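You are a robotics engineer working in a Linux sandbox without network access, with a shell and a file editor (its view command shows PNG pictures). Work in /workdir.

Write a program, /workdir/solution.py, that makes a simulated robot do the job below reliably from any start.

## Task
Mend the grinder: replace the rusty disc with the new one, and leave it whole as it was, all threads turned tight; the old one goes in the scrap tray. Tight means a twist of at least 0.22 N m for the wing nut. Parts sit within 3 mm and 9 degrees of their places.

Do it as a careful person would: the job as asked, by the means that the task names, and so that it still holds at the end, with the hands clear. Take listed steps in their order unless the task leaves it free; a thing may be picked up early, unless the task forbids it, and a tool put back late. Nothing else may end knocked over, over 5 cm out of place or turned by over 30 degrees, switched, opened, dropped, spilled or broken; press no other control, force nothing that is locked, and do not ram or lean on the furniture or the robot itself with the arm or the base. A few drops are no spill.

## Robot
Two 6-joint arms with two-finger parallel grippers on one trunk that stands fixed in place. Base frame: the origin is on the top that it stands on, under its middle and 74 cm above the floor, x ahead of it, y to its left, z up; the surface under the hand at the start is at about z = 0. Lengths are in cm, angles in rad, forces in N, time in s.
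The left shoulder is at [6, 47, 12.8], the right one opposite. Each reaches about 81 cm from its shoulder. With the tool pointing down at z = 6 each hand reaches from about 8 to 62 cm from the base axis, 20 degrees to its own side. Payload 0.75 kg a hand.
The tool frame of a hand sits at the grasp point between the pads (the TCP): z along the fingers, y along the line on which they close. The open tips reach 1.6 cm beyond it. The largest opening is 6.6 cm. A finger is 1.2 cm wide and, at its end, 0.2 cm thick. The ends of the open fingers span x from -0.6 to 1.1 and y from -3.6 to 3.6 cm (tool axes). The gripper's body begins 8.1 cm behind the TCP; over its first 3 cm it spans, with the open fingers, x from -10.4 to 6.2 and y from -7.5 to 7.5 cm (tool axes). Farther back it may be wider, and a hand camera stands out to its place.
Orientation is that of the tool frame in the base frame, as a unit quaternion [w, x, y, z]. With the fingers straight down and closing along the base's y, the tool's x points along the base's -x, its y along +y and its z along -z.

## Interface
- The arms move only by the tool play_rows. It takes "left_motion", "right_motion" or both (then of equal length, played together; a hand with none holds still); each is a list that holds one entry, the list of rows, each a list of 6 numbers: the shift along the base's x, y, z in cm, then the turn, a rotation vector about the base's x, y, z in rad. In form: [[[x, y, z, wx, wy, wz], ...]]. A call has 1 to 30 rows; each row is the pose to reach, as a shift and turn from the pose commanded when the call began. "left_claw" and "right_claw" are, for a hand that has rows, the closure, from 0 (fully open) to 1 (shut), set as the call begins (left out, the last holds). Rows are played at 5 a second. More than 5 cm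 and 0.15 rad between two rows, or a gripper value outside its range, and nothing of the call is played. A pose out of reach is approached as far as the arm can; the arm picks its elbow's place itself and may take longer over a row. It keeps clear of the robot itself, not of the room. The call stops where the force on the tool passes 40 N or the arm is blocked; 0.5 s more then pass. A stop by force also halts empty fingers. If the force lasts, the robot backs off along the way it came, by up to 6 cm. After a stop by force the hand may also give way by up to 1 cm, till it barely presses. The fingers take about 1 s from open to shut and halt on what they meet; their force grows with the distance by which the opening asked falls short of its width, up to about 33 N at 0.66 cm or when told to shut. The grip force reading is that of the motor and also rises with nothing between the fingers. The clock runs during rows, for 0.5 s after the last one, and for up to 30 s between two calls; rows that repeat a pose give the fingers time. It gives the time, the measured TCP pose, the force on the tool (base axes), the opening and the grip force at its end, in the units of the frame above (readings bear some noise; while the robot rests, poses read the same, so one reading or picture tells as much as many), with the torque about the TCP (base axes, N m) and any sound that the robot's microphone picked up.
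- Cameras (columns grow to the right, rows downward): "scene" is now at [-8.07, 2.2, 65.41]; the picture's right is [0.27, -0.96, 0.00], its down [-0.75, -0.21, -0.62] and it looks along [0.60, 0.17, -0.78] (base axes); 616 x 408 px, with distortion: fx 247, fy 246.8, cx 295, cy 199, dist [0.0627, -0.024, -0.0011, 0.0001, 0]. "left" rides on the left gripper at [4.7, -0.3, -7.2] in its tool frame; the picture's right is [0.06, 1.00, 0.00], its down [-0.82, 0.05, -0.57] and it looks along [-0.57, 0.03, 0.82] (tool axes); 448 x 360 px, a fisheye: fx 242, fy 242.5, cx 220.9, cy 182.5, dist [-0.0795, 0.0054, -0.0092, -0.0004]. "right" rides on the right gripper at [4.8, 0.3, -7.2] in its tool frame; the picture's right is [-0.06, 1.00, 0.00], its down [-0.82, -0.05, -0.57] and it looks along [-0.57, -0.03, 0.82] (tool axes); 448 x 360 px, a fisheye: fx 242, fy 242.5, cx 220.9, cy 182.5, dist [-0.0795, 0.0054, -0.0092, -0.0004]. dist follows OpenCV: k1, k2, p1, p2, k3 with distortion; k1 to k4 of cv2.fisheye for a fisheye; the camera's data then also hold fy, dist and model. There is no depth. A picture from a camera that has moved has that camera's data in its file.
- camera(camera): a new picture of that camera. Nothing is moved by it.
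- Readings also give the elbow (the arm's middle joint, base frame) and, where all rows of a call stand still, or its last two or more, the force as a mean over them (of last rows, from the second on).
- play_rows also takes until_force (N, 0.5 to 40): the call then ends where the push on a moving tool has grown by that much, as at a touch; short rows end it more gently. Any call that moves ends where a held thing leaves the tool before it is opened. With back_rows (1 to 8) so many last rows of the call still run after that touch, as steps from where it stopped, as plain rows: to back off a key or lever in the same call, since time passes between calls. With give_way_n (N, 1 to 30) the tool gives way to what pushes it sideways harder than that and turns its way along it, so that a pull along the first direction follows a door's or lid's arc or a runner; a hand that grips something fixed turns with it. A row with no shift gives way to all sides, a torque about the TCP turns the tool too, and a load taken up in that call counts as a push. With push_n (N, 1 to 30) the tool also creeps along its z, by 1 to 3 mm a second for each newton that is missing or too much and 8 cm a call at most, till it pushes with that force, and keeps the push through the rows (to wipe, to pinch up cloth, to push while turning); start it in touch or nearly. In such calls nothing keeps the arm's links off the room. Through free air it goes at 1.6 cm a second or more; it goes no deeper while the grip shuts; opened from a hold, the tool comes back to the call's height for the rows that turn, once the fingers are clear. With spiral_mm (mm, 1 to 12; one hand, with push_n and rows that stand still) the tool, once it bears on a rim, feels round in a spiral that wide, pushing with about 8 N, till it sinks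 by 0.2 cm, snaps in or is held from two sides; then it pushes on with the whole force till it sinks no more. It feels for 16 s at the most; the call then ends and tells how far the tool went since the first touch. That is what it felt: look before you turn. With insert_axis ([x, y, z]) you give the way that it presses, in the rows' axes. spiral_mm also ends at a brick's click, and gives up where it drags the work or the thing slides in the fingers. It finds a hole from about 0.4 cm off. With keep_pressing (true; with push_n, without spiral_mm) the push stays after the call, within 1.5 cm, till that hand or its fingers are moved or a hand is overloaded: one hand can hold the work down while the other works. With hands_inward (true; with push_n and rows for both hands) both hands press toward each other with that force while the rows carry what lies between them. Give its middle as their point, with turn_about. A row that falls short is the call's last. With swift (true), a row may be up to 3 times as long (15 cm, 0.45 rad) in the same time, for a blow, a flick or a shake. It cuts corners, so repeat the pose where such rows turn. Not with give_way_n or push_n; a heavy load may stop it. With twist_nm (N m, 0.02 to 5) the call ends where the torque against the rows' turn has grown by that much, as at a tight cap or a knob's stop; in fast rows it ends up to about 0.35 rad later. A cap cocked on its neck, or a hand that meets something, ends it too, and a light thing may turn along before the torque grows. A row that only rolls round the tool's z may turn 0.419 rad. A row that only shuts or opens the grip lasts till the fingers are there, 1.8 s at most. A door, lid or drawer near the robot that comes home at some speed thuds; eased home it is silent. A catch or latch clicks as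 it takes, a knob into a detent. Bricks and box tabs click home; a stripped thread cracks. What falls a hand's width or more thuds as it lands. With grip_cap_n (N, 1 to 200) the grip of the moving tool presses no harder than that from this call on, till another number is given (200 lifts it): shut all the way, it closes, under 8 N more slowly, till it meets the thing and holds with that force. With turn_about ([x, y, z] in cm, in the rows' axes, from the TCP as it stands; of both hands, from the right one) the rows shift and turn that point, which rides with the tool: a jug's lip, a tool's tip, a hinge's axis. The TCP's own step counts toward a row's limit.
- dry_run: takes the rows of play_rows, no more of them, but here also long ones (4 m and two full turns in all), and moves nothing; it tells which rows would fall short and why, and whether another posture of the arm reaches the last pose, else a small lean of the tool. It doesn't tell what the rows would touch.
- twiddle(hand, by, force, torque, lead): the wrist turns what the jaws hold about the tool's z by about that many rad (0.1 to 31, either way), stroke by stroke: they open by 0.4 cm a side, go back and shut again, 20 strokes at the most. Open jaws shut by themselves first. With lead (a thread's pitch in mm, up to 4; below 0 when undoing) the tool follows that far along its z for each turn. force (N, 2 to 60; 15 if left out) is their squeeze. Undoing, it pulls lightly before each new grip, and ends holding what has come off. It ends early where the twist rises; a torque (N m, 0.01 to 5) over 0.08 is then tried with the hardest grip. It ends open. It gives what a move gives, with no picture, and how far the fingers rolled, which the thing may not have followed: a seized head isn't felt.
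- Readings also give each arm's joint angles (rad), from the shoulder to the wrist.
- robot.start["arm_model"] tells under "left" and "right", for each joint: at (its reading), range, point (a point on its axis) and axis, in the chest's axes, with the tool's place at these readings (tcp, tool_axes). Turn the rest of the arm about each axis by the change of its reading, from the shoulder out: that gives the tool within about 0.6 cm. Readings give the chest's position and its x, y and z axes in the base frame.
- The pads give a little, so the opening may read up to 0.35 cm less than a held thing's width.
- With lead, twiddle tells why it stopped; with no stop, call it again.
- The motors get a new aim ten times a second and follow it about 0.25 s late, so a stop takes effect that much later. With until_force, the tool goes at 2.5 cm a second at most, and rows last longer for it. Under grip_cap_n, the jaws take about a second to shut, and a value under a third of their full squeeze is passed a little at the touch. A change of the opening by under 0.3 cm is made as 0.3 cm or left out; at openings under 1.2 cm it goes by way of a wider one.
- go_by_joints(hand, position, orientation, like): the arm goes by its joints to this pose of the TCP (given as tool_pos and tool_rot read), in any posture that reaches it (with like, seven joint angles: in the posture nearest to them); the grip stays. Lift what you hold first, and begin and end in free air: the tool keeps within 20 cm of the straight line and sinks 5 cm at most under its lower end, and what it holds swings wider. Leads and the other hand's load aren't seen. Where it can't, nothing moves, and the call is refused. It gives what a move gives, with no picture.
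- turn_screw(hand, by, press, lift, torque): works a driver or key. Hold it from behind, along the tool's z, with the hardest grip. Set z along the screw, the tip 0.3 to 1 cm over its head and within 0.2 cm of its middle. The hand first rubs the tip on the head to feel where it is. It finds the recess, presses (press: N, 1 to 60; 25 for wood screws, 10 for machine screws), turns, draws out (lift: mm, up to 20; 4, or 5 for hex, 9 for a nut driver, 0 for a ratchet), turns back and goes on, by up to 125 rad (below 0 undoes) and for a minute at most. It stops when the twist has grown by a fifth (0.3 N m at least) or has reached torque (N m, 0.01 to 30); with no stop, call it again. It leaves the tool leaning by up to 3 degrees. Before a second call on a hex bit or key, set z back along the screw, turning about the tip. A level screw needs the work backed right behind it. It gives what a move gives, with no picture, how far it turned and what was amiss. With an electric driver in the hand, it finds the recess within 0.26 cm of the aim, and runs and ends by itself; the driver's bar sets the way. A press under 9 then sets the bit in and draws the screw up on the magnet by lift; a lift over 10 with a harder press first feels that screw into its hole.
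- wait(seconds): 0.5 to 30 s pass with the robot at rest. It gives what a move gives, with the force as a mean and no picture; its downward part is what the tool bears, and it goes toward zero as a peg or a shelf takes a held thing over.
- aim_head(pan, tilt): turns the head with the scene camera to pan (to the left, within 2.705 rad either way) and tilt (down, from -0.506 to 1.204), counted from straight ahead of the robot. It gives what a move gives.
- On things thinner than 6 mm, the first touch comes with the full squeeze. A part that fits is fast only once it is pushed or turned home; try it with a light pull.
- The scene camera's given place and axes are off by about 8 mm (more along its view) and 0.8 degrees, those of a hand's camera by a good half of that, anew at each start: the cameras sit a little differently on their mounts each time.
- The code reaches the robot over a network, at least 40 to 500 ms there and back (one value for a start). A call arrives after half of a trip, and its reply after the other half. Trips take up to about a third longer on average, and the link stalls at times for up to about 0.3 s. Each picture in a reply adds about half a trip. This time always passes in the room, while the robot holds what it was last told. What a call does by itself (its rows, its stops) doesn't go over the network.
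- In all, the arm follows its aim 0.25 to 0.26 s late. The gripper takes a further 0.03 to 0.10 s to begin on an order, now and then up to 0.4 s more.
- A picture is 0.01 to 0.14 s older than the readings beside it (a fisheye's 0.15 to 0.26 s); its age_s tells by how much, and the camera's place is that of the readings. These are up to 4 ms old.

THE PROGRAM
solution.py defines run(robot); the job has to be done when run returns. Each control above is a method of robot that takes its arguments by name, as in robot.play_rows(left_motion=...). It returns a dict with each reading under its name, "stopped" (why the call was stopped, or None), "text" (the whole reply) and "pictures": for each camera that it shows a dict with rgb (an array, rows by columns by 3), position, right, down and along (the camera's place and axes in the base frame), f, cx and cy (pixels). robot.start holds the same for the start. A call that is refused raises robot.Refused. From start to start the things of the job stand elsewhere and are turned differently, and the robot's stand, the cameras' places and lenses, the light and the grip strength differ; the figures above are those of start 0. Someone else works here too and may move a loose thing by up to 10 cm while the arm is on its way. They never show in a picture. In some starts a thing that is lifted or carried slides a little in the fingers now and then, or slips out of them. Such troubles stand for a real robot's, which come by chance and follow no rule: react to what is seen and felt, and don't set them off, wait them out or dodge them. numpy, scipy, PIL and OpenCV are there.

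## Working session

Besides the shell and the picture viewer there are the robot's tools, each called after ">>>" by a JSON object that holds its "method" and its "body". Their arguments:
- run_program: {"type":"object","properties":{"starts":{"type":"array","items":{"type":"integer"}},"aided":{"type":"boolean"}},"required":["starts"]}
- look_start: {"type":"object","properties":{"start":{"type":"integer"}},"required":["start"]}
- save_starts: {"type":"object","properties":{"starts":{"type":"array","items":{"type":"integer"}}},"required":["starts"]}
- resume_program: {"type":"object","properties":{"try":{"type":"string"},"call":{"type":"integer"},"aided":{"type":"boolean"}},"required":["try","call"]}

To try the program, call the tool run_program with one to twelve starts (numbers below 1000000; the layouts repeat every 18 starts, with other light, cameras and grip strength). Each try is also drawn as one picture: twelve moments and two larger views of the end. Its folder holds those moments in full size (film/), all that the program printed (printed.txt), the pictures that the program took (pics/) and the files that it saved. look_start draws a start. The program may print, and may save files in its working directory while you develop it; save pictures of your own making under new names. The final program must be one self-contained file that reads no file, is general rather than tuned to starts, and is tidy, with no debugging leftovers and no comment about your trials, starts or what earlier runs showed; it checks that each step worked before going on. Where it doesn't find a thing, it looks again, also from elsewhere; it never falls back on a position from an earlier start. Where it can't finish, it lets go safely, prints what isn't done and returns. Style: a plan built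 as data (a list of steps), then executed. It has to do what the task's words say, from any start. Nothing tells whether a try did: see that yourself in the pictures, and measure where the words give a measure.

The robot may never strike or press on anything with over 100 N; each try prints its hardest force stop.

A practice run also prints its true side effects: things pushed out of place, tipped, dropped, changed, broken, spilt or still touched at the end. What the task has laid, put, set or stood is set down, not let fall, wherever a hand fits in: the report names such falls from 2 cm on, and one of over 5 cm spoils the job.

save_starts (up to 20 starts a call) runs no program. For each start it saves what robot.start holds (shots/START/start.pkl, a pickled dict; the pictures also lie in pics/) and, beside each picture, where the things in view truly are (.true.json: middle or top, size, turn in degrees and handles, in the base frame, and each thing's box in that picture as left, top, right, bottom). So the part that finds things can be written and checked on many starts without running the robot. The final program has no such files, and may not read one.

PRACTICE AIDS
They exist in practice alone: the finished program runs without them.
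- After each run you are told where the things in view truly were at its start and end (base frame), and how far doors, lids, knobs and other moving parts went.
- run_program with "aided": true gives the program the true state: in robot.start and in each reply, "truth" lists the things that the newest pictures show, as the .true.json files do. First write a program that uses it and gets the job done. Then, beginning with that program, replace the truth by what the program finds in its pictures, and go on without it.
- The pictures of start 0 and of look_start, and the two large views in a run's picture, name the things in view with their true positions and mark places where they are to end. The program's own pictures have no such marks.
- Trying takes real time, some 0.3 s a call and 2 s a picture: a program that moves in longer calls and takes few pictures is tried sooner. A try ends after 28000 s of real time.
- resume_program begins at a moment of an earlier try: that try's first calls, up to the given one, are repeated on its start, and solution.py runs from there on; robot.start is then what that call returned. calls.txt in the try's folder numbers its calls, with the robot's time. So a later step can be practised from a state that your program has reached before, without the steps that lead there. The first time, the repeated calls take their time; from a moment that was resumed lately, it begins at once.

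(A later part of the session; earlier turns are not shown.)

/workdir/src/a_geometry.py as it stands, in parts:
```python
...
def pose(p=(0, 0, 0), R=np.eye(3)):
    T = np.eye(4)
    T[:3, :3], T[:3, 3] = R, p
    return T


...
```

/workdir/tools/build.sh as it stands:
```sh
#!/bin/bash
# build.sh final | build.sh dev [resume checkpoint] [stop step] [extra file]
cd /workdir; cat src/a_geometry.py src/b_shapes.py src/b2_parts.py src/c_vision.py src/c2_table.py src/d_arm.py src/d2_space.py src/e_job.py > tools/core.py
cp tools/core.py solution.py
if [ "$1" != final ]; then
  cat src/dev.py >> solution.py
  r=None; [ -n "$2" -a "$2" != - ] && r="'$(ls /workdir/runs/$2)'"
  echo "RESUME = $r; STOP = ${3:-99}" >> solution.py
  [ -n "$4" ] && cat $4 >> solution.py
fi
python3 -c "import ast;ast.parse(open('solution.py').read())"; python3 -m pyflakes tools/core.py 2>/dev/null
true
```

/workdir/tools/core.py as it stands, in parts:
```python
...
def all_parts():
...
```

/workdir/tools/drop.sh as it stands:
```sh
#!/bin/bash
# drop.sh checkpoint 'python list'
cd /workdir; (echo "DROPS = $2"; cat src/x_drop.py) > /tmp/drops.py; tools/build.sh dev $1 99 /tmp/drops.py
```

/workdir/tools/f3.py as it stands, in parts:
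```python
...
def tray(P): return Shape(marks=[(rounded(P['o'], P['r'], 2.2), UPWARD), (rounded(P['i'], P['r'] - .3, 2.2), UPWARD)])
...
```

```bash
cd /workdir && cat src/dev.py; cat tools/lq.sh tools/lg.sh tools/sc.py
```

```text
# ================= development only =================
import pickle, time as _time, os
np.set_printoptions(precision=2, suppress=True, linewidth=220)
_LOG = open('log.txt', 'w'); _EV = []; _STATE = {'n': 0, 'pic': 0, 'truth': None}
import builtins
def log(*a): builtins.print(*a, file=_LOG, flush=True)
def f2(v): return '[' + ' '.join('%.2f' % x for x in np.ravel(v)) + ']'
def fpose(T): return f2(T[:3, 3]) + ' lean %.1f hd %.0f' % (np.degrees(lean(T)) if T[2, 2] > 0 else 180 - np.degrees(lean(T)), np.degrees(heading(T)))
def truth(name):
    t = _STATE['truth'] or []
    t = t['things'] if isinstance(t, dict) else t
    return [(x['centre'], x['yaw'], x['tilt']) for x in t if x['name'] == name]
_call = Link.call
def _logged(self, name, **a):
    r = _call(self, name, **a); _STATE['n'] += 1
    if r.get('truth'):
        new = r['truth']; new = new['things'] if isinstance(new, dict) else new
        old = _STATE['truth'] or []; old = old['things'] if isinstance(old, dict) else old
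        _STATE['truth'] = new + [x for x in old if x['name'] not in [y['name'] for y in new]]
    if name == 'camera':
        _STATE['pic'] = _STATE['n']; _EV.append(dict(kind='pic', n=_STATE['n'], pic=r['pictures'][a['camera']], cam=a['camera'], truth=r.get('truth'), last={k: v for k, v in self.last.items() if k not in ('pictures', 'text', 'truth', 'arm_model')}))
        log('#%d camera %s' % (_STATE['n'], a['camera']))
    else:
        side = 'left' if 'left_motion' in a or a.get('hand') == 'left' else 'right'
        opts = {k: (round(v, 2) if isinstance(v, float) else v) for k, v in a.items() if 'motion' not in k}
        rows = a.get(side + '_motion', [[[0] * 6]])[0]
        extra = {k: v for k, v in r.items() if not k.startswith(('left_', 'right_', 'chest', 'head', 'stopped', 'stops')) and 'allow' not in k and k not in ('truth', 'text', 'pictures', 'time_s')}
        arm = _STATE.get(side)
        log('#%d t%.0f %s %s n%d %s %s ->' % (_STATE['n'], r.get('time_s', 0), name[:4], side[0], len(rows), f2(rows[-1]), opts or ''), fpose(arm.tool()) if arm else '',
            'F', f2(r.get(side + '_mean force', r[side + '_contact_force'])), 'Tz', r[side + '_ft_torque'][2], 'op', r[side + '_opening'], 'gf', r[side + '_finger_force'], r['stopped'] or '', extra or '')
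    return r
Link.call = _logged
_ainit = Arm.__init__
def _arm_init(self, link, belief, side):
    _ainit(self, link, belief, side); _STATE[side] = self
Arm.__init__ = _arm_init
_play = Arm.play
def _arm_play(self, path, claw=None, **o):
    before = self.told.copy(); r = _play(self, path, claw, **o)
    _EV.append(dict(kind='play', n=_STATE['n'], side=self.side, before=before, path=np.array(path), told=self.told.copy(), posed=self.posed(), joints=self.joints(), read=self.read_pose(), tool=self.tool(), load=self.load, stopped=r['stopped'], force=self.reading('contact_force'), torque=self.reading('ft_torque'), opening=self.reading('opening'), truth=r.get('truth')))
    return r
Arm.play = _arm_play
_search = search
def _name(shape): return next((k for k, v in globals().items() if v is shape), 'fingers' if not shape.solids else 'joined')
def search(view, shape, guess, cov, *a, **k):
    f = _search(view, shape, guess, cov, *a, **k); _note(view, shape, guess, cov, f); return f
def _note(view, shape, guess, cov, f, tag='fit'):
    log('   ' + tag + ' %s score %.2f n %d strain %.1f step %s sd %s' % (_name(shape), f.score, f.count, f.strain, f2(step_between(guess, f.T) * [1, 1, 1, 57, 57, 57]), f2(np.sqrt(np.diag(f.cov)) * [1, 1, 1, 57, 57, 57])), fpose(view.T @ f.T) if shape.solids or shape is TRAY else '')
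    _EV.append(dict(kind='fit', n=_STATE['pic'], name=_name(shape), T=f.T, guess=guess, cov=cov, score=f.score, camT=view.T, shape=(shape.solids, shape.marks, shape.covers), hiding=[((s.solids, s.marks, s.covers), T) for s, T in view.hiding]))
_upd = Belief.update
def _update(self, model, fit):
    ok = _upd(self, model, fit)
    if not ok: log('   UPDATE REJECTED')
    return ok
Belief.update = _update
def checkpoint(job, k):
    robot, job.link.robot = job.link.robot, None
    last = job.link.last; job.link.last = {a: v for a, v in last.items() if a != 'pictures'}
    pickle.dump((k, _dump(job)), open('cp_%03d.pkl' % _STATE['n'], 'wb')); job.link.robot, job.link.last = robot, last
    log('=== checkpoint after step', k, 'call', _STATE['n'])
import io, types
class _P(pickle.Pickler):
    def persistent_id(self, o):
        if isinstance(o, (type, types.FunctionType, Shape)):
            if isinstance(o, Shape):
                n = _name(o)
                return n if n in globals() else None
            if globals().get(o.__name__) is o and o.__module__ == __name__: return o.__name__
class _U(pickle.Unpickler):
    def persistent_load(self, n): return globals()[n]
def _dump(o):
    f = io.BytesIO(); _P(f).dump(o); return f.getvalue()
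def restore(robot, path):
    k, data = pickle.load(open(path, 'rb')); job = _U(io.BytesIO(data)).load(); job.link.robot = robot
    _STATE['n'] = int(path[-7:-4])
    for a in job.arms.values(): _STATE[a.side] = a
    return job, k
import builtins
def print(*a):
    builtins.print(*a); log('!!!' if not str(a[0]).startswith(('The ', 'done')) else '***', *a)
    if not str(a[0]).startswith(('The ', 'done')): log('    truth', [(x['name'], x['centre'], x['yaw'], x['tilt']) for x in (_STATE['truth']['things'] if isinstance(_STATE['truth'], dict) else _STATE['truth'] or []) if x['name'] in str(a[0]).replace('left nut', 'wing nut').replace('right nut', 'wing nut')])
def _wrap(name):
    f = getattr(Job, name)
    def g(self, *a, **k):
        log('> %s %s' % (name, ' '.join(x.name if isinstance(x, Thing) else x if isinstance(x, str) else '' for x in a)))
        r = f(self, *a, **k)
        if name in ('bring_over', 'sits_right', 'free_spot', 'let_go', 'take', 'start_thread', 'regrip', 'screw_on', 'tighten'):
            part = next((x for x in a if isinstance(x, Part)), None) or self.parts[a[0]]
            log('< %s' % name, fpose(r) if isinstance(r, np.ndarray) else r if not isinstance(r, (View, Arm)) else '', truth('wing nut' if part.threaded else part.name), truth('masa grinder'))
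        return r
    setattr(Job, name, g)
for _n in 'travel reach_for take pick_up choose_grip find examine push_out regrip unscrew free_spot let_go set_down bring_over sits_right start_thread screw_on tighten recover'.split(): _wrap(_n)
_bf = Thing.best_fit
def _best_fit(self, view, place, cov, lie=pose()):
    global search
    keep, search = search, _search
    try: f = _bf(self, view, place, cov, lie)
    finally: search = keep
    _note(view, self.shape, inv(view.T) @ place @ lie, cov, f, 'best(%s%.0f at %s)' % ('T' if cov is TUMBLED else 'F', np.degrees(lean(lie)), f2(place[:3, 3]))); return f
Thing.best_fit = _best_fit
def run(robot):
    _STATE['truth'] = robot.start.get('truth'); t = _time.process_time()
    for k, p in robot.start.get('pictures', {}).items(): _EV.append(dict(kind='pic', n=0, pic=p, cam=k))
    try:
        job, done = restore(robot, RESUME) if RESUME else (Job(robot), -1)
        for k, step in enumerate(PLAN):
            if k > done:
                log('>>>', *step)
                if not carry_out(job, step):
                    print('FAILED', *step)
                    for g in GIVING_UP: carry_out(job, g)
                    break
                checkpoint(job, k)
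                if k == STOP: break
        else: print('done', job.link.last['time_s'])
    finally:
        log('cpu', _time.process_time() - t)
        if 'left' in _STATE:
            b = _STATE['left'].belief; log('belief', f2(b.x[:20] * np.r_[[57] * 6, 1e4, 1e4, 1, 1, 1, 57, 57, 57, 1, 1, 1, 57, 57, 57]), f2(b.x[20:40] * np.r_[[57] * 6, 1e4, 1e4, 1, 1, 1, 57, 57, 57, 1, 1, 1, 57, 57, 57]), fpose(b.place('grinder')))
        pickle.dump(_EV, open('events.pkl', 'wb'))
#!/bin/bash
# lq.sh run fromcall tocall : compact log
f=$(ls -d /workdir/runs/$1*/ | head -1)log.txt
awk -v a=$2 -v b=$3 '/^#[0-9]+ /{n=substr($1,2)+0} n>=a&&n<=b' $f | grep -v "^> travel\|^> recover\|^> find\|^=== " | sed -E "s/'grip_cap_n': [0-9]+, //; s/'(right|left)_claw'/claw/; s/play ([lr]) n([0-9]+) \[[^]]*\]/\1/; s/ \{'stopped in row.*//; s/; the commanded pose.*//; s/ sd \[[^]]*\]//; s/ step \[[^]]*\]//; s/ Tz \S+//; s/ gf \S+//; s/ t[0-9]+ / /; s/ +/ /g; s/\([a-z]* hand\): the//" | cut -c1-${W:-150}
#!/bin/bash
# lg.sh run [from] [to]
f=$(ls -d /workdir/runs/$1*/ | head -1)log.txt
sed -n "${2:-1},${3:-\$}p" $f | sed -E "s/'grip_cap_n': /cap/; s/'(right|left)_claw'/claw/; s/play ([lr]) n([0-9]+) \[[^]]*\]/\1 n\2/; s/ \{'stopped in row.*//; s/; the commanded pose.*//; s/ sd \[[^]]*\]//; s/ +/ /g" | cut -c1-${W:-220}
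import sys,glob,re,collections,numpy as np
D=collections.defaultdict(list)
for pat in sys.argv[1:]:
  for d in sorted(glob.glob(f'/workdir/runs/{pat}*/')):
    step=ctx=''; cam=''
    for i,l in enumerate(open(d+'log.txt')):
        if l.startswith('>>>'): step=l[4:].strip()
        elif l.startswith('> ') and 'travel' not in l: ctx=l.split()[1]
        elif ' camera ' in l: cam=l.split()[2]; n=l.split()[0]
        m=re.match(r'\s+(fit|best) (\w+) score ([\d.]+) n (\d+)',l)
        if m: D[(m[2]+('-rusty' if m[2]=='DISC' and 'rusty' in step else ''),m[1],'scene' if cam=='scene' else ctx)].append((float(m[3]),d.split('/')[-2][-7:],n))
for k,v in sorted(D.items()):
    v.sort(); s=[x[0] for x in v]
    print('%-36s'%' '.join(k),'%4d'%len(v),'med %.2f'%np.median(s),' '.join('%.2f'%x for x in s[:9]),v[0][1:])
```

```bash
cd /workdir && python3 - <<'E'
import re
s=open('src/dev.py').read()
s=s.replace("""    for a in job.arms.values(): _STATE[a.side] = a
    return job, k""","""    for a in job.arms.values(): _STATE[a.side] = a
    for fresh in all_parts():
        old = job.parts[fresh.name]
        for key, v in vars(fresh).items():
            if key in ('lies', 'pinches', 'least', 'flat', 'opening', 'patch') or not hasattr(old, key): setattr(old, key, v)
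    job.tray.lies = [pose()]
    return job, k""")
open('src/dev.py','w').write(s)
E
cat src/a_geometry.py src/b2_parts.py src/c2_table.py; cat tools/ed.py
```

```text
import itertools
import math
import re

import cv2
import numpy as np
from scipy.spatial.transform import Rotation

PI = math.pi


# ---------------------------------------------------------------- rigid motions (cm, rad)

def rot(vector):
    return Rotation.from_rotvec(vector).as_matrix()


def rotvec(R):
    return Rotation.from_matrix(R).as_rotvec()


def pose(p=(0, 0, 0), R=np.eye(3)):
    T = np.eye(4)
    T[:3, :3], T[:3, 3] = R, p
    return T


def spin(angle):
    return pose(R=rot([0, 0, angle]))


def up(height):
    return pose((0, 0, height))


def inv(T):
    return pose(-T[:3, :3].T @ T[:3, 3], T[:3, :3].T)


def apply(T, points):
    return np.asarray(points, float) @ T[:3, :3].T + T[:3, 3]


def unit(v):
    return v / (np.linalg.norm(v, axis=-1, keepdims=True) + 1e-12)


def orthonormal(axes):
    u, _, v = np.linalg.svd(np.array(axes, float).T)
    return u @ v


def moved(T, step):
    """T shifted and turned by a 6-vector along its own axes."""
    return T @ pose(step[:3], rot(step[3:]))


def step_between(A, B):
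    D = inv(A) @ B
    return np.r_[D[:3, 3], rotvec(D[:3, :3])]


def gap(A, B):
    """Shift and turn from A to B along the base's axes."""
    return np.r_[B[:3, 3] - A[:3, 3], rotvec(B[:3, :3] @ A[:3, :3].T)]


def shifted(T, step):
    return pose(T[:3, 3] + step[:3], rot(step[3:]) @ T[:3, :3])


def carry(T):
    """Takes a small step along a frame's axes to the same step along its parent's axes."""
    R, (x, y, z) = T[:3, :3], T[:3, 3]
    return np.block([[R, np.array([[0, -z, y], [z, 0, -x], [-y, x, 0]]) @ R], [np.zeros((3, 3)), R]])


def spread(*sigmas):
    return np.diag(np.square(sigmas))


def about(T, cov):
    """The spread along a frame's own axes that is cov along its parent's."""
    return carry(inv(T)) @ cov @ carry(inv(T)).T


def heading(T):
    return math.atan2(-T[0, 1], T[1, 1])


def lean(T):
    return math.acos(np.clip(T[2, 2], -1, 1))


def levelled(T, z=None):
    return pose((T[0, 3], T[1, 3], T[2, 3] if z is None else z)) @ spin(heading(T))


def apart(A, B):
    return norm(A[:2, 3] - B[:2, 3])


def matches(A, B, across, along, tilt):
    """Whether two poses agree so well, however they are turned about their z."""
    D = inv(A) @ B
    return norm(D[:2, 3]) < across and abs(D[2, 3]) < along and lean(D) < tilt


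def wrap(angle, period=2 * PI):
    return (angle + period / 2) % period - period / 2


def norm(v):
    return float(np.linalg.norm(v))


DOWN = pose(R=np.diag([-1.0, 1.0, -1.0]))
TIP = 1.6                       # the fingertips lie this far beyond the TCP
STUD_Y, STUD_TOP = 6.2, 17.2    # in the grinder's frame: z up its shaft, y along the yoke, x to the hopper
SHAFT_TOP = 15.1
UPWARD = (0, 0, 1)


def square(half, z):
    return ring(half * math.sqrt(2), z, 4, phase=PI / 4)


def post(y):
    return [rod(0.75, 11.62, 15.3, 16, y), rod(0.3, 15.3, 16.95, 12, y), rod(0.3, 16.95, STUD_TOP, 12, y, 0.19)]


def rib(angle):
    return tuple(apply(spin(angle), face) for face in block(1.3, 3.82, -0.11, 0.11, 0.52, 0.8))


def wing(side):
    profile = np.array([(0.6, 0.1), (1.25, 0.41), (1.78, 1.26), (1.63, 1.9), (1.33, 2.02), (0.9, 1.8), (0.6, 0.87)])
    return tuple(np.c_[np.full(len(profile), x), profile * [side, 1]] for x in (-0.18, 0.18))


FRAME = Shape([block(-6.96, 6.91, -7.96, 7.96, 0, 3.07), rod(2.36, 3.07, 11.36), rod(4.17, 11.36, 12.2, 32),
               block(-0.87, 0.87, -7.05, 7.05, 10.75, 11.62), *post(STUD_Y), *post(-STUD_Y),
               (square(0.51, 12.2), square(0.51, 14.85)), (square(0.51, 14.85), square(0.35, SHAFT_TOP)),
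               level_rod(1.18, -8.68, 0, 6.95), block(-9.33, -8.68, -2.3, 2.3, 3.85, 9.64),
               block(-15.4, -14.47, -1.68, 1.68, 7.24, 7.79),
               level_rod(1.27, 2.1, 7.4, 7.59, 4.06), level_rod(4.06, 7.4, 9.75, 7.59, 4.17)])
DISC = Shape([rod(4.18, 0, 0.52, 32), rod(1.34, 0.52, 2.02), *(rib(k * PI / 4) for k in (1, 3, 5, 7))],
             [(square(0.523, 2.02), UPWARD)])
COLLAR = Shape([rod(1.36, 0, 0.98)], [(ring(0.738, 0.98), UPWARD)])
YOKE = Shape([block(-1.085, 1.085, -7.4, 7.4, 0, 1.0), rod(0.985, 1.0, 1.77), rod(1.045, 2.09, 2.94)],
             [(ring(0.36, 1.0, 12, y), UPWARD) for y in (STUD_Y, -STUD_Y)])
NUT = Shape([rod(0.7, 0, 0.92, 16), wing(1), wing(-1)], [(ring(0.32, 0.92, 12), UPWARD)])
TRAY = Shape(marks=[(np.vstack([apply(spin(k * PI / 2), ring(1.5, 2.2, 12)[:4] + [6, 6, 0]) for k in range(4)]), UPWARD)])
ROBOT = Shape([rod(6, 0, 12, 12), rod(3.5, 12, 45, 12),
               *(tuple(face + [6, 0, 0] for face in rod(11, 0, 22, 12, y)) for y in (47, -47))])


# ---------------------------------------------------------------- colours on the table

CELL = 0.25
GRID = np.stack(np.meshgrid(np.arange(-4, 60, CELL), np.arange(-46, 46, CELL), indexing="ij"), -1)

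# Lower and upper bounds of log(red / green), log(blue / green) and log(brightness), less those of the table.
STEEL = (-0.55, 0.17, -0.75), (-0.1, 0.8, 2)
BRASS = (-0.4, -3, -1.2), (0.35, -0.2, 2)
RED = (0.27, 0.0, -1.5), (3, 0.5, 0.3)
RUST = (0.09, -0.1, -1.4), (0.45, 0.35, -0.2)
GREEN = (-3, -0.3, -2), (-0.5, 0.35, 1)
WHITE = (-0.6, 0.12, 0.1), (-0.05, 0.9, 3)


def overhead(view, height):
    """The picture's colours on a level plane, cell by cell, against the table's; NaN where it is hidden."""
    level = np.log(cv2.GaussianBlur(view.rgb.astype(np.float32), (0, 0), 0.6) + 4)
    tints = np.stack([level[..., 0] - level[..., 1], level[..., 2] - level[..., 1], level.mean(2)], -1)
    wooden = view.valid & (tints[..., 0] > 0.1) & (tints[..., 1] < -0.12) & (tints[..., 2] > 3.8)
    tints -= np.median(tints[wooden if wooden.any() else view.valid], 0)
    X = apply(inv(view.T) @ up(height), np.pad(GRID, ((0, 0), (0, 0), (0, 1))))
    cells = cv2.remap(tints, view.project(X).astype(np.float32), None, cv2.INTER_LINEAR)
    cells[~view.shows(X.reshape(-1, 3)).reshape(X.shape[:2])] = np.nan
    return cells


def blobs(view, colour, height):
    """The cells of each patch of a colour."""
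    cells = overhead(view, height)
    mask = np.all((cells > colour[0]) & (cells < colour[1]), -1)
    count, labels = cv2.connectedComponents(cv2.dilate(mask.astype(np.uint8), disk(11)))
    return [GRID[mask & (labels == k)] for k in range(1, count)]


def patches(view, colour, height, area):
    """Poses on the table under the patches of a colour that cover about so many square cm, y along each."""
    found = []
    for points in blobs(view, colour, height):
        if 0.3 < len(points) * CELL ** 2 / area < 3:
            x, y = np.linalg.eigh(np.cov(points.T))[1][:, 1]
            found.append(pose((*points.mean(0), 0)) @ spin(math.atan2(-x, y)))
    return found


def leaflets(view):
    """Large white patches, as cards that stand on their near edge and lean back."""
    cards = []
    for points in blobs(view, WHITE, 0):
        if len(points) * CELL ** 2 > 75:
            foot = np.pad(cv2.convexHull(points.astype(np.float32))[:, 0], ((0, 0), (0, 1))).astype(float)
            cards.append((foot, foot + [8, 0, 27]))
    return Shape(cards)


def room_on_table(view):
    """For each cell, the distance to the nearest one that is not seen to be bare table."""
    cells = overhead(view, 0)
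    seen = np.isfinite(cells[..., 0])
    red, blue, light = np.moveaxis(np.nan_to_num(cells), 2, 0)

    def near(values, reach):
        return cv2.GaussianBlur(values, (0, 0), reach / CELL)
    bare = seen & (np.abs(near(red, 0.6)) < 0.09) & (np.abs(near(blue, 0.6)) < 0.11) & (near(light, 0.6) > -0.8)
    bare &= near(red - 0.2 * light, 1.3) > -0.07
    return cv2.distanceTransform(np.pad(bare, 1).astype(np.uint8), cv2.DIST_L2, 5)[1:-1, 1:-1] * CELL
def sub(path, old, new):
    s=open(path).read(); assert s.count(old)==1,(path,old,s.count(old)); open(path,'w').write(s.replace(old,new))
def between(path, start, end, new):
    s=open(path).read(); assert s.count(start)==1,(start,s.count(start)); i=s.index(start); j=s.index(end,i+len(start)); open(path,'w').write(s[:i]+new+s[j:])
```

```bash
cd /workdir && cat src/b_shapes.py src/c_vision.py
```

```text
# ---------------------------------------------------------------- shapes of the parts

def ring(radius, z, sides=24, y=0.0, phase=0.0):
    a = np.arange(sides) * 2 * PI / sides + phase
    return np.c_[radius * np.cos(a), y + radius * np.sin(a), np.full(sides, float(z))]


def rod(radius, z0, z1, sides=24, y=0.0, top=None, phase=0.0):
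    return ring(radius, z0, sides, y, phase), ring(top or radius, z1, sides, y, phase)


def level_rod(radius, x0, x1, z, top=None):
    return tuple(p[:, [2, 0, 1]] for p in rod(radius, x0, x1, 32, z, top))


def block(x0, x1, y0, y1, z0, z1):
    return tuple(np.array([[x0, y0, z], [x1, y0, z], [x1, y1, z], [x0, y1, z]], float) for z in (z0, z1))


class Shape:
    """A body made of convex prisms, with lines marked on its faces; covers only hide things."""

    def __init__(self, solids=(), marks=(), covers=()):
        self.solids, self.marks, self.covers = list(solids), list(marks), list(covers)
        self.hulls, ends, faces = [], [], []
        for k, (a, b) in enumerate(self.solids + self.covers):
            a1, b1 = np.roll(a, -1, 0), np.roll(b, -1, 0)
            corners = np.vstack([a, b])
            middle = corners.mean(0)
            sides = unit(np.cross(b1 - a, b - a1))
            sides *= np.sign(np.sum(sides * (a - middle), 1))[:, None]
            cap = unit(np.cross(a, a1).sum(0))
            cap *= np.sign(cap @ (a.mean(0) - middle))
            normals = np.vstack([sides, cap, -cap])
            reach = np.linalg.norm(corners - middle, axis=1).max()
            self.hulls.append((normals, (corners @ normals.T).max(0), middle, reach))
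            if k < len(self.solids):
                caps = np.tile(cap, (len(a), 1))
                ends += [np.stack(e, 1) for e in ((a, a1), (b, b1), (a1, b1))]
                faces += [np.stack([sides, f], 1) for f in (caps, -caps, np.roll(sides, -1, 0))]
        creases = [np.sum(f[:, 0] * f[:, 1], 1) < 0.75 for f in faces]
        for line, normal in self.marks:
            count = len(line) if len(line) > 2 else 1
            ends.append(np.stack([line, np.roll(line, -1, 0)], 1)[:count])
            faces.append(np.tile(np.asarray(normal, float), (count, 2, 1)))
            creases.append(np.ones(count, bool))
        if ends:
            self.ends, self.faces, self.creases = map(np.concatenate, (ends, faces, creases))

    @staticmethod
    def joined(members, hiding=()):
        def at(prisms, T):
            return [(apply(T, a), apply(T, b)) for a, b in prisms]
        return Shape([p for s, T in members for p in at(s.solids, T)],
                     [(apply(T, line), T[:3, :3] @ n) for s, T in members for line, n in s.marks],
                     [p for s, T in members for p in at(s.covers, T)]
                     + [p for s, T in hiding for p in at(s.solids + s.covers, T)])

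    def hides(self, eye, points, margin=-0.02):
        hidden = np.zeros(len(points), bool)
        sight = eye - points
        for normals, offsets, middle, reach in self.hulls:
            t = np.clip(np.sum((middle - points) * sight, 1) / np.sum(sight * sight, 1), 0, 1)
            near = np.linalg.norm(points + sight * t[:, None] - middle, axis=1) < reach + 2 * abs(margin)
            k = np.flatnonzero(near & ~hidden)
            if len(k):
                rate = sight[k] @ normals.T
                rate[np.abs(rate) < 1e-9] = 1e-9
                t = (offsets + margin - points[k] @ normals.T) / rate
                enter, leave = np.where(rate < 0, t, 0).max(1), np.where(rate > 0, t, 1).min(1)
                hidden[k[np.maximum(enter, 0) < np.minimum(leave, 1)]] = True
        return hidden

    def clearance(self, points):
        """About how far the nearest of the points stays outside."""
        return min((points @ normals.T - offsets).max(1).min() for normals, offsets, _, _ in self.hulls)

    def points(self):
        """Points all along its edges."""
        return np.unique(np.round(np.linspace(self.ends[:, 0], self.ends[:, 1], 12).reshape(-1, 3) * 4) / 4, axis=0)

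    def resting(self, R):
        """Its pose when it is turned by R and rests on the level z = 0 with its middle over the origin."""
        corners = self.ends.reshape(-1, 3) @ R.T
        low, high = corners.min(0), corners.max(0)
        return pose(-np.r_[(low + high)[:2] / 2, low[2]], R)

    def outline(self, eye, spacing):
        """Evenly spaced points and tangents on the edges that show from eye."""
        sight = eye - self.ends.mean(1)
        facing = np.einsum("eij,ej->ei", self.faces, sight) > 0
        shown = (facing[:, 0] != facing[:, 1]) | (facing[:, 0] & self.creases)
        start, run, sight = self.ends[shown, 0], np.diff(self.ends[shown], axis=1)[:, 0], sight[shown]
        length = np.linalg.norm(np.cross(run, sight), axis=1) / np.sum(sight * sight, 1) / spacing
        total = np.cumsum(length)
        at = np.arange(0.5, length.sum())
        k = np.searchsorted(total, at)
        points = start[k] + run[k] * (1 - (total[k] - at) / length[k])[:, None]
        clear = ~self.hides(eye, points)
        return points[clear], unit(run[k])[clear]


def fingers(opening):
    """The two fingers in the tool frame; their free edges are the marks."""
    marks, covers = [], []
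    for side in (1, -1):
        def at(*points):
            return np.array([[x, side * (opening / 2 + y), z] for x, y, z in points])
        for line in (((0.62, 0, TIP), (0.03, 0, TIP)),
                     ((0.857, 0.271, 1.4), (1.543, 1.747, -2.0)),
                     ((-0.240, 0.023, 1.4), (-1.549, 0.388, -2.2))):
            marks.append((at(*line), (0, 0, -1)))
        tip = at((0.78, 0.03, TIP), (0.78, 0.15, TIP), (-0.13, 0.15, TIP), (-0.13, 0.03, TIP))
        root = at((2.15, 0.7, -5.4), (2.15, 3.15, -5.4), (-2.65, 3.15, -5.4), (-2.65, 0.78, -5.4))
        covers.append((tip, root))
        covers.append(tuple(at((2.3, 1.0, z), (2.3, 6, z), (0, 6, z), (0, 1.0, z)) for z in (-3.3, -6)))
    return Shape(marks=marks), Shape(covers=covers)


# ---------------------------------------------------------------- fitting shapes to pictures

EDGE = 0.035                    # brightness step that counts as half an edge
GOOD = 0.4                      # share of its outline by which a shape counts as found


class View:
    """A picture with its lens; T is where the camera is taken to be."""

    def __init__(self, picture):
        self.rgb = np.asarray(picture["rgb"])
        self.T = pose(picture["position"], orthonormal([picture[k] for k in ("right", "down", "along")]))
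        self.focal = np.array([picture["f"], picture.get("fy", picture["f"])])
        self.centre = np.array([picture["cx"], picture["cy"]])
        self.dist = np.array(picture["dist"], float)
        self.fisheye = picture["model"] == "fisheye"
        height, width = self.rgb.shape[:2]
        self.size = np.array([width, height])
        self.pixels = np.stack(np.meshgrid(np.arange(width), np.arange(height)), -1)
        self.valid = np.zeros((height, width), bool)
        self.valid[2:-2, 2:-2] = True
        if self.fisheye:
            self.valid &= np.linalg.norm((self.pixels - self.centre) / self.focal, axis=2) < 0.93
        image = self.rgb.astype(np.float32)
        self.image = cv2.GaussianBlur(image * float(0.6 / np.percentile(image[self.valid], 85)), (0, 0), 0.6)
        self.hiding = []
        self._edge_maps = None

    def project(self, X):
        k = self.dist
        if self.fisheye:
            r = np.hypot(X[..., 0], X[..., 1]) + 1e-12
            t = np.arctan2(r, X[..., 2])
            s = np.minimum(t * t, 1.7)
            m = X[..., :2] * (t * (1 + s * (k[0] + s * (k[1] + s * (k[2] + s * k[3])))) / r)[..., None]
        else:
            x, y = X[..., 0] / X[..., 2], X[..., 1] / X[..., 2]
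            r2 = x * x + y * y
            s = np.minimum(r2, 2.5)
            g = 1 + s * (k[0] + s * (k[1] + s * k[4]))
            m = np.stack([x * g + 2 * k[2] * x * y + k[3] * (r2 + 2 * x * x),
                          y * g + 2 * k[3] * x * y + k[2] * (r2 + 2 * y * y)], -1)
        return m * self.focal + self.centre

    def index(self, uv):
        i = np.clip(np.round(uv), 0, self.size - 1).astype(int)
        return i[..., 1], i[..., 0]

    def shows(self, X):
        """Which points (camera frame) lie in the picture, unhidden."""
        shown = self.valid[self.index(self.project(X))] & (X[:, 2] > 0.3 * np.linalg.norm(X, axis=1))
        for shape, T in self.hiding:
            back = inv(T)
            shown[shown] = ~shape.hides(back[:3, 3], apply(back, X[shown]), 0.1)
        return shown

    def outline(self, shape, T, spacing):
        """Points of the shape's visible edges, their pixels and their normals in the picture."""
        points, tangents = shape.outline(inv(T)[:3, 3], spacing)
        X = apply(T, points)
        uv = self.project(X)
        along = unit(self.project(X + 0.01 * tangents @ T[:3, :3].T) - uv)
        shown = self.shows(X)
        return points[shown], uv[shown], (along[:, ::-1] * [1, -1])[shown]

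    def edges_across(self, uv, normals, reach):
        """Offsets and strengths of the four clearest edges along each normal."""
        offsets = np.arange(-reach - 1, reach + 1.01, 0.5)
        profile = 0
        for side in (-1.2, 0, 1.2):
            at = uv + side * normals[:, ::-1] * [1, -1]
            grid = (at[:, None] + normals[:, None] * offsets[:, None]).astype(np.float32)
            profile = profile + cv2.remap(self.image, grid, None, cv2.INTER_CUBIC,
                                          borderMode=cv2.BORDER_REPLICATE) / 3
        slope = np.linalg.norm(profile[:, 2:] - profile[:, :-2], axis=2)
        a, b, c = slope[:, :-2], slope[:, 1:-1], slope[:, 2:]
        peaks = np.where((b >= a) & (b > c), b, 0)
        where = offsets[2:-2] + 0.25 * (a - c) / np.minimum(a - 2 * b + c, -1e-6)
        best = np.argsort(-peaks, 1)[:, :4]
        power = np.take_along_axis(peaks, best, 1) ** 2
        return np.where(power > 0, np.take_along_axis(where, best, 1), 0), power / (power + EDGE ** 2)

    def edge_maps(self):
        """Edge strength for each of twelve directions, coarsely and finely blurred."""
        if self._edge_maps is None:
            gx, gy = (cv2.Sobel(self.image, cv2.CV_32F, *d) / 8 for d in ((1, 0), (0, 1)))
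            xx, xy, yy = (gx * gx).sum(2), (gx * gy).sum(2), (gy * gy).sum(2)
            power = xx + yy + 1e-9
            maps = []
            for a in np.arange(12) * PI / 12:
                c, s = math.cos(a), math.sin(a)
                share = (c * c * xx + 2 * c * s * xy + s * s * yy) / power
                maps.append((share ** 4 * power / (power + EDGE ** 2) * self.valid).astype(np.float32))
            self._edge_maps = [np.stack([cv2.GaussianBlur(cv2.dilate(m, disk(grow)), (0, 0), blur) for m in maps])
                               for grow, blur in ((5, 2.5), (3, 1.2))]
        return self._edge_maps


def disk(size):
    return cv2.getStructuringElement(cv2.MORPH_ELLIPSE, (size, size))


class Fit:
    """A pose in the camera frame, its covariance, and the share of the outline found in the picture."""

    def __init__(self, T, cov, score=0.0, count=0, strain=0.0):
        self.T, self.cov, self.score, self.count, self.strain = T, cov, score, count, strain

    def is_good(self, least=GOOD):
        return self.score > least and self.count > 40

    def luck(self):
        """What a search may add to the score of so few points by chance."""
        return 25 / max(self.count, 1)

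    def merit(self):
        return self.score * self.count / (self.count + 15) - 0.003 * self.strain


def edge_rates(view, T, points, normals):
    X = apply(T, points)
    uv = view.project(X)
    g = np.stack([np.sum((view.project(X + 0.01 * T[:3, k]) - uv) * normals, 1) * 100 for k in range(3)], 1)
    return np.c_[g, np.cross(points, g)]


def refine(view, shape, T, guess, cov, spacing=0.01, reaches=(5, 3, 2)):
    """Draws the shape's outline from T onto the nearest edges, held to the guess by cov."""
    stiffness = np.linalg.inv(cov)
    for reach in reaches:
        points, uv, normals = view.outline(shape, T, spacing)
        if len(points) < 12:
            return Fit(T, cov)
        offsets, strength = view.edges_across(uv, normals, reach)
        J, pull, step = edge_rates(view, T, points, normals), step_between(guess, T), np.zeros(6)
        for width in np.geomspace(max(reach / 2, 0.7), max(reach / 6, 0.5), 6):
            w = strength * np.exp(-0.5 * ((offsets - (J @ step)[:, None]) / width) ** 2)
            total = w.sum(1) + 1e-9
            weight = total / (total + 0.25) / (1 + width * width)
            H = J.T @ (J * weight[:, None]) + stiffness
            step = np.linalg.solve(H, J.T @ (weight * (w * offsets).sum(1) / total) - stiffness @ pull)
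        T = moved(T, step)
    found = (strength * np.exp(-0.5 * ((offsets - (J @ step)[:, None]) / 0.7) ** 2)).max(1)
    pull = step_between(guess, T)
    return Fit(T, np.linalg.inv(H), found.mean(), len(points), pull @ stiffness @ pull)


def search(view, shape, guess, cov, spacing=0.01, tries=2500, finalists=4):
    """The best pose of the shape within cov of the guess, by a random search and refinement."""
    points, _, normals = view.outline(shape, guess, spacing)
    if len(points) < 12:
        return Fit(guess, cov)
    rng = np.random.default_rng(0)
    pick = rng.permutation(len(points))[:200]
    points, normals = points[pick], normals[pick]
    bins = np.round(np.arctan2(normals[:, 1], normals[:, 0]) / PI * 12).astype(int) % 12
    root = np.linalg.cholesky(cov)
    J = edge_rates(view, guess, points, normals) @ root
    metric = J.T @ J / len(points)

    def scores(Z, maps):
        steps = Z @ root.T
        X = apply(guess, points @ rot(steps[:, 3:]).transpose(0, 2, 1) + steps[:, None, :3])
        return maps[(bins, *view.index(view.project(X)))].mean(1) - 0.002 * np.sum(Z * Z, 1)

    coarse, fine = view.edge_maps()
    Z = rng.normal(size=(tries, 6))
    Z = np.vstack([np.zeros(6), Z[np.argsort(-scores(Z, coarse))[:31]]])
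    for maps, pixels in ((coarse, 5), (coarse, 3), (coarse, 2.5), (fine, 2), (fine, 1.5), (fine, 1)):
        jitter = np.linalg.cholesky(np.linalg.inv(6 * metric / pixels ** 2 + 4 * np.eye(6)))
        brood = Z[:, None] + rng.normal(size=(len(Z), 20, 6)) @ jitter.T
        brood[:, 0] = Z
        score = scores(brood.reshape(-1, 6), maps).reshape(len(Z), -1)
        Z = brood[np.arange(len(Z)), score.argmax(1)]
    chosen = []
    for z in Z[np.argsort(-score.max(1))]:
        if len(chosen) < finalists and all((z - y) @ metric @ (z - y) > 1 for y in chosen):
            chosen.append(z)
    return max((refine(view, shape, moved(guess, root @ z), guess, cov, spacing) for z in chosen), key=Fit.merit)
```

```bash
cd /workdir && tools/drop.sh 030_start35/cp_226.pkl '[("left nut",(21,5,22),0,0,0),("red yoke",(20,7,22),0,0,0),("brass collar",(18,-21,7),0,-1.5,0),("right nut",(15,-17,8),0,0,1.4)]' && grep -n "DROPS" runs/033*/solution.py 2>/dev/null | head; ls runs/033*; grep -h ">>> DROP" runs/03[123]*/log.txt
```

```text
1808:DROPS = [("brass collar",(19,-1,22),0,0,0),("right nut",(22.8,-4.7,21),0,0,0),("left nut",(21,5,22),0,0,0),("red yoke",(20,7,22),0,0,0)]
1814:        for name, p, yaw, pitch, roll in DROPS:
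calls.txt
cp_514.pkl
cp_680.pkl
events.pkl
film
film.png
log.txt
pics
printed.txt
solution.py
>>> DROP brass collar (26, -22, 5) 0 -1.1 0
>>> DROP right nut (24, -18, 5) 0 -1.1 0
>>> DROP red yoke (24, 22, 5) 0 -1.1 0
>>> DROP brass collar (22.8, -3.6, 20) 0 0 0
>>> DROP right nut (22.8, -4.6, 22) 0 0 0
>>> DROP right nut (19, -4.5, 21) 0 0 0
>>> DROP left nut (21, 5, 22) 0 0 0
>>> DROP red yoke (20, 7, 22) 0 0 0
>>> DROP brass collar (19, -1, 22) 0 0 0
>>> DROP brass collar (19, -1, 22) 0 0 0
>>> DROP right nut (22.8, -4.7, 21) 0 0 0
>>> DROP left nut (21, 5, 22) 0 0 0
>>> DROP red yoke (20, 7, 22) 0 0 0
```

>>> {"method": "resume_program", "body": {"try": "030_start35", "call": 226, "aided": true}}

```text
start 35: the program ran to its end; ended at 1086 s after 260 calls; force stops 0; side effects: none; picture: runs/034_start35/film.png
truly, at the start (base frame, cm): new disc middle [34.2, -18.8, 1.9], turned -10.0 degrees; brass collar middle [22.8, 1.0, 14.7], turned -90.0 degrees; red yoke middle [22.8, 1.0, 16.8], turned -90.0 degrees; wing nut middle [22.8, 7.2, 17.3], turned -90.0 degrees; wing nut middle [22.8, -5.2, 17.3], turned -90.0 degrees; rusty disc middle [22.8, 1.0, 13.2], turned -90.0 degrees; mill scrap top [29.4, 31.6, 0.4], turned -108.0 degrees; masa grinder middle [20.0, 1.0, 8.6], turned -90.0 degrees; spares board middle [30.5, -20.4, 0.5], turned -59.0 degrees; scrap tray middle [29.4, 31.6, 1.1], turned -108.0 degrees; masa grinder leaflet middle [55.2, 40.7, 13.3], turned -92.0 degrees
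truly, at the end (base frame, cm): new disc middle [34.2, -18.8, 1.9], turned -10.0 degrees; brass collar middle [8.8, -21.3, 0.5], turned 3.0 degrees; red yoke middle [13.5, 17.5, 1.5], turned 13.0 degrees; wing nut middle [27.5, 17.2, 1.0], turned -179.0 degrees; wing nut middle [36.7, -30.5, 1.0], turned 1.0 degrees; rusty disc middle [22.8, 1.0, 13.2], turned -90.0 degrees; mill scrap top [29.4, 31.6, 0.4], turned -108.0 degrees; scrap tray middle [29.4, 31.6, 1.1], turned -108.0 degrees; spares board middle [30.5, -20.4, 0.5], turned -59.0 degrees; masa grinder leaflet middle [55.2, 40.7, 13.3], turned -92.0 degrees; masa grinder middle [20.0, 1.0, 8.6], turned -90.0 degrees; pink t-shirt middle [58.6, -37.6, 3.3], its own corners (two of the hem, then the upper outer ends) [[49.3, -39.8, 0.6], [57.9, -41.7, 0.2], [66.4, -44.7, 0.2], [54.7, -28.3, 0.1]], the middle of its top edge [67.5, -34.1, 1.5], 22% lying open
fetch_part left nut: the jaws could not get round the left nut where it lay
fetch_part left nut: the jaws could not get round the left nut where it lay
RESULT 331 left nut [([23.0, 11.9, 0.7], -138.0, 90)] -> True [([27.5, 17.2, 1.0], -179.0, 0)] 239
setup red yoke the left arm was stopped: stopped in row 5 (left hand): the held thing left the tool; the commanded pose is now the measured one
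RESULT 393 brass collar [([16.4, -20.8, 0.5], 3.0, 180)] -> True [([8.8, -21.3, 0.5], 3.0, 180)] 62
RESULT 486 right nut [([16.2, -17.3, 0.6], -169.0, 114)] -> True [([36.7, -30.5, 1.0], 1.0, 0)] 175
```

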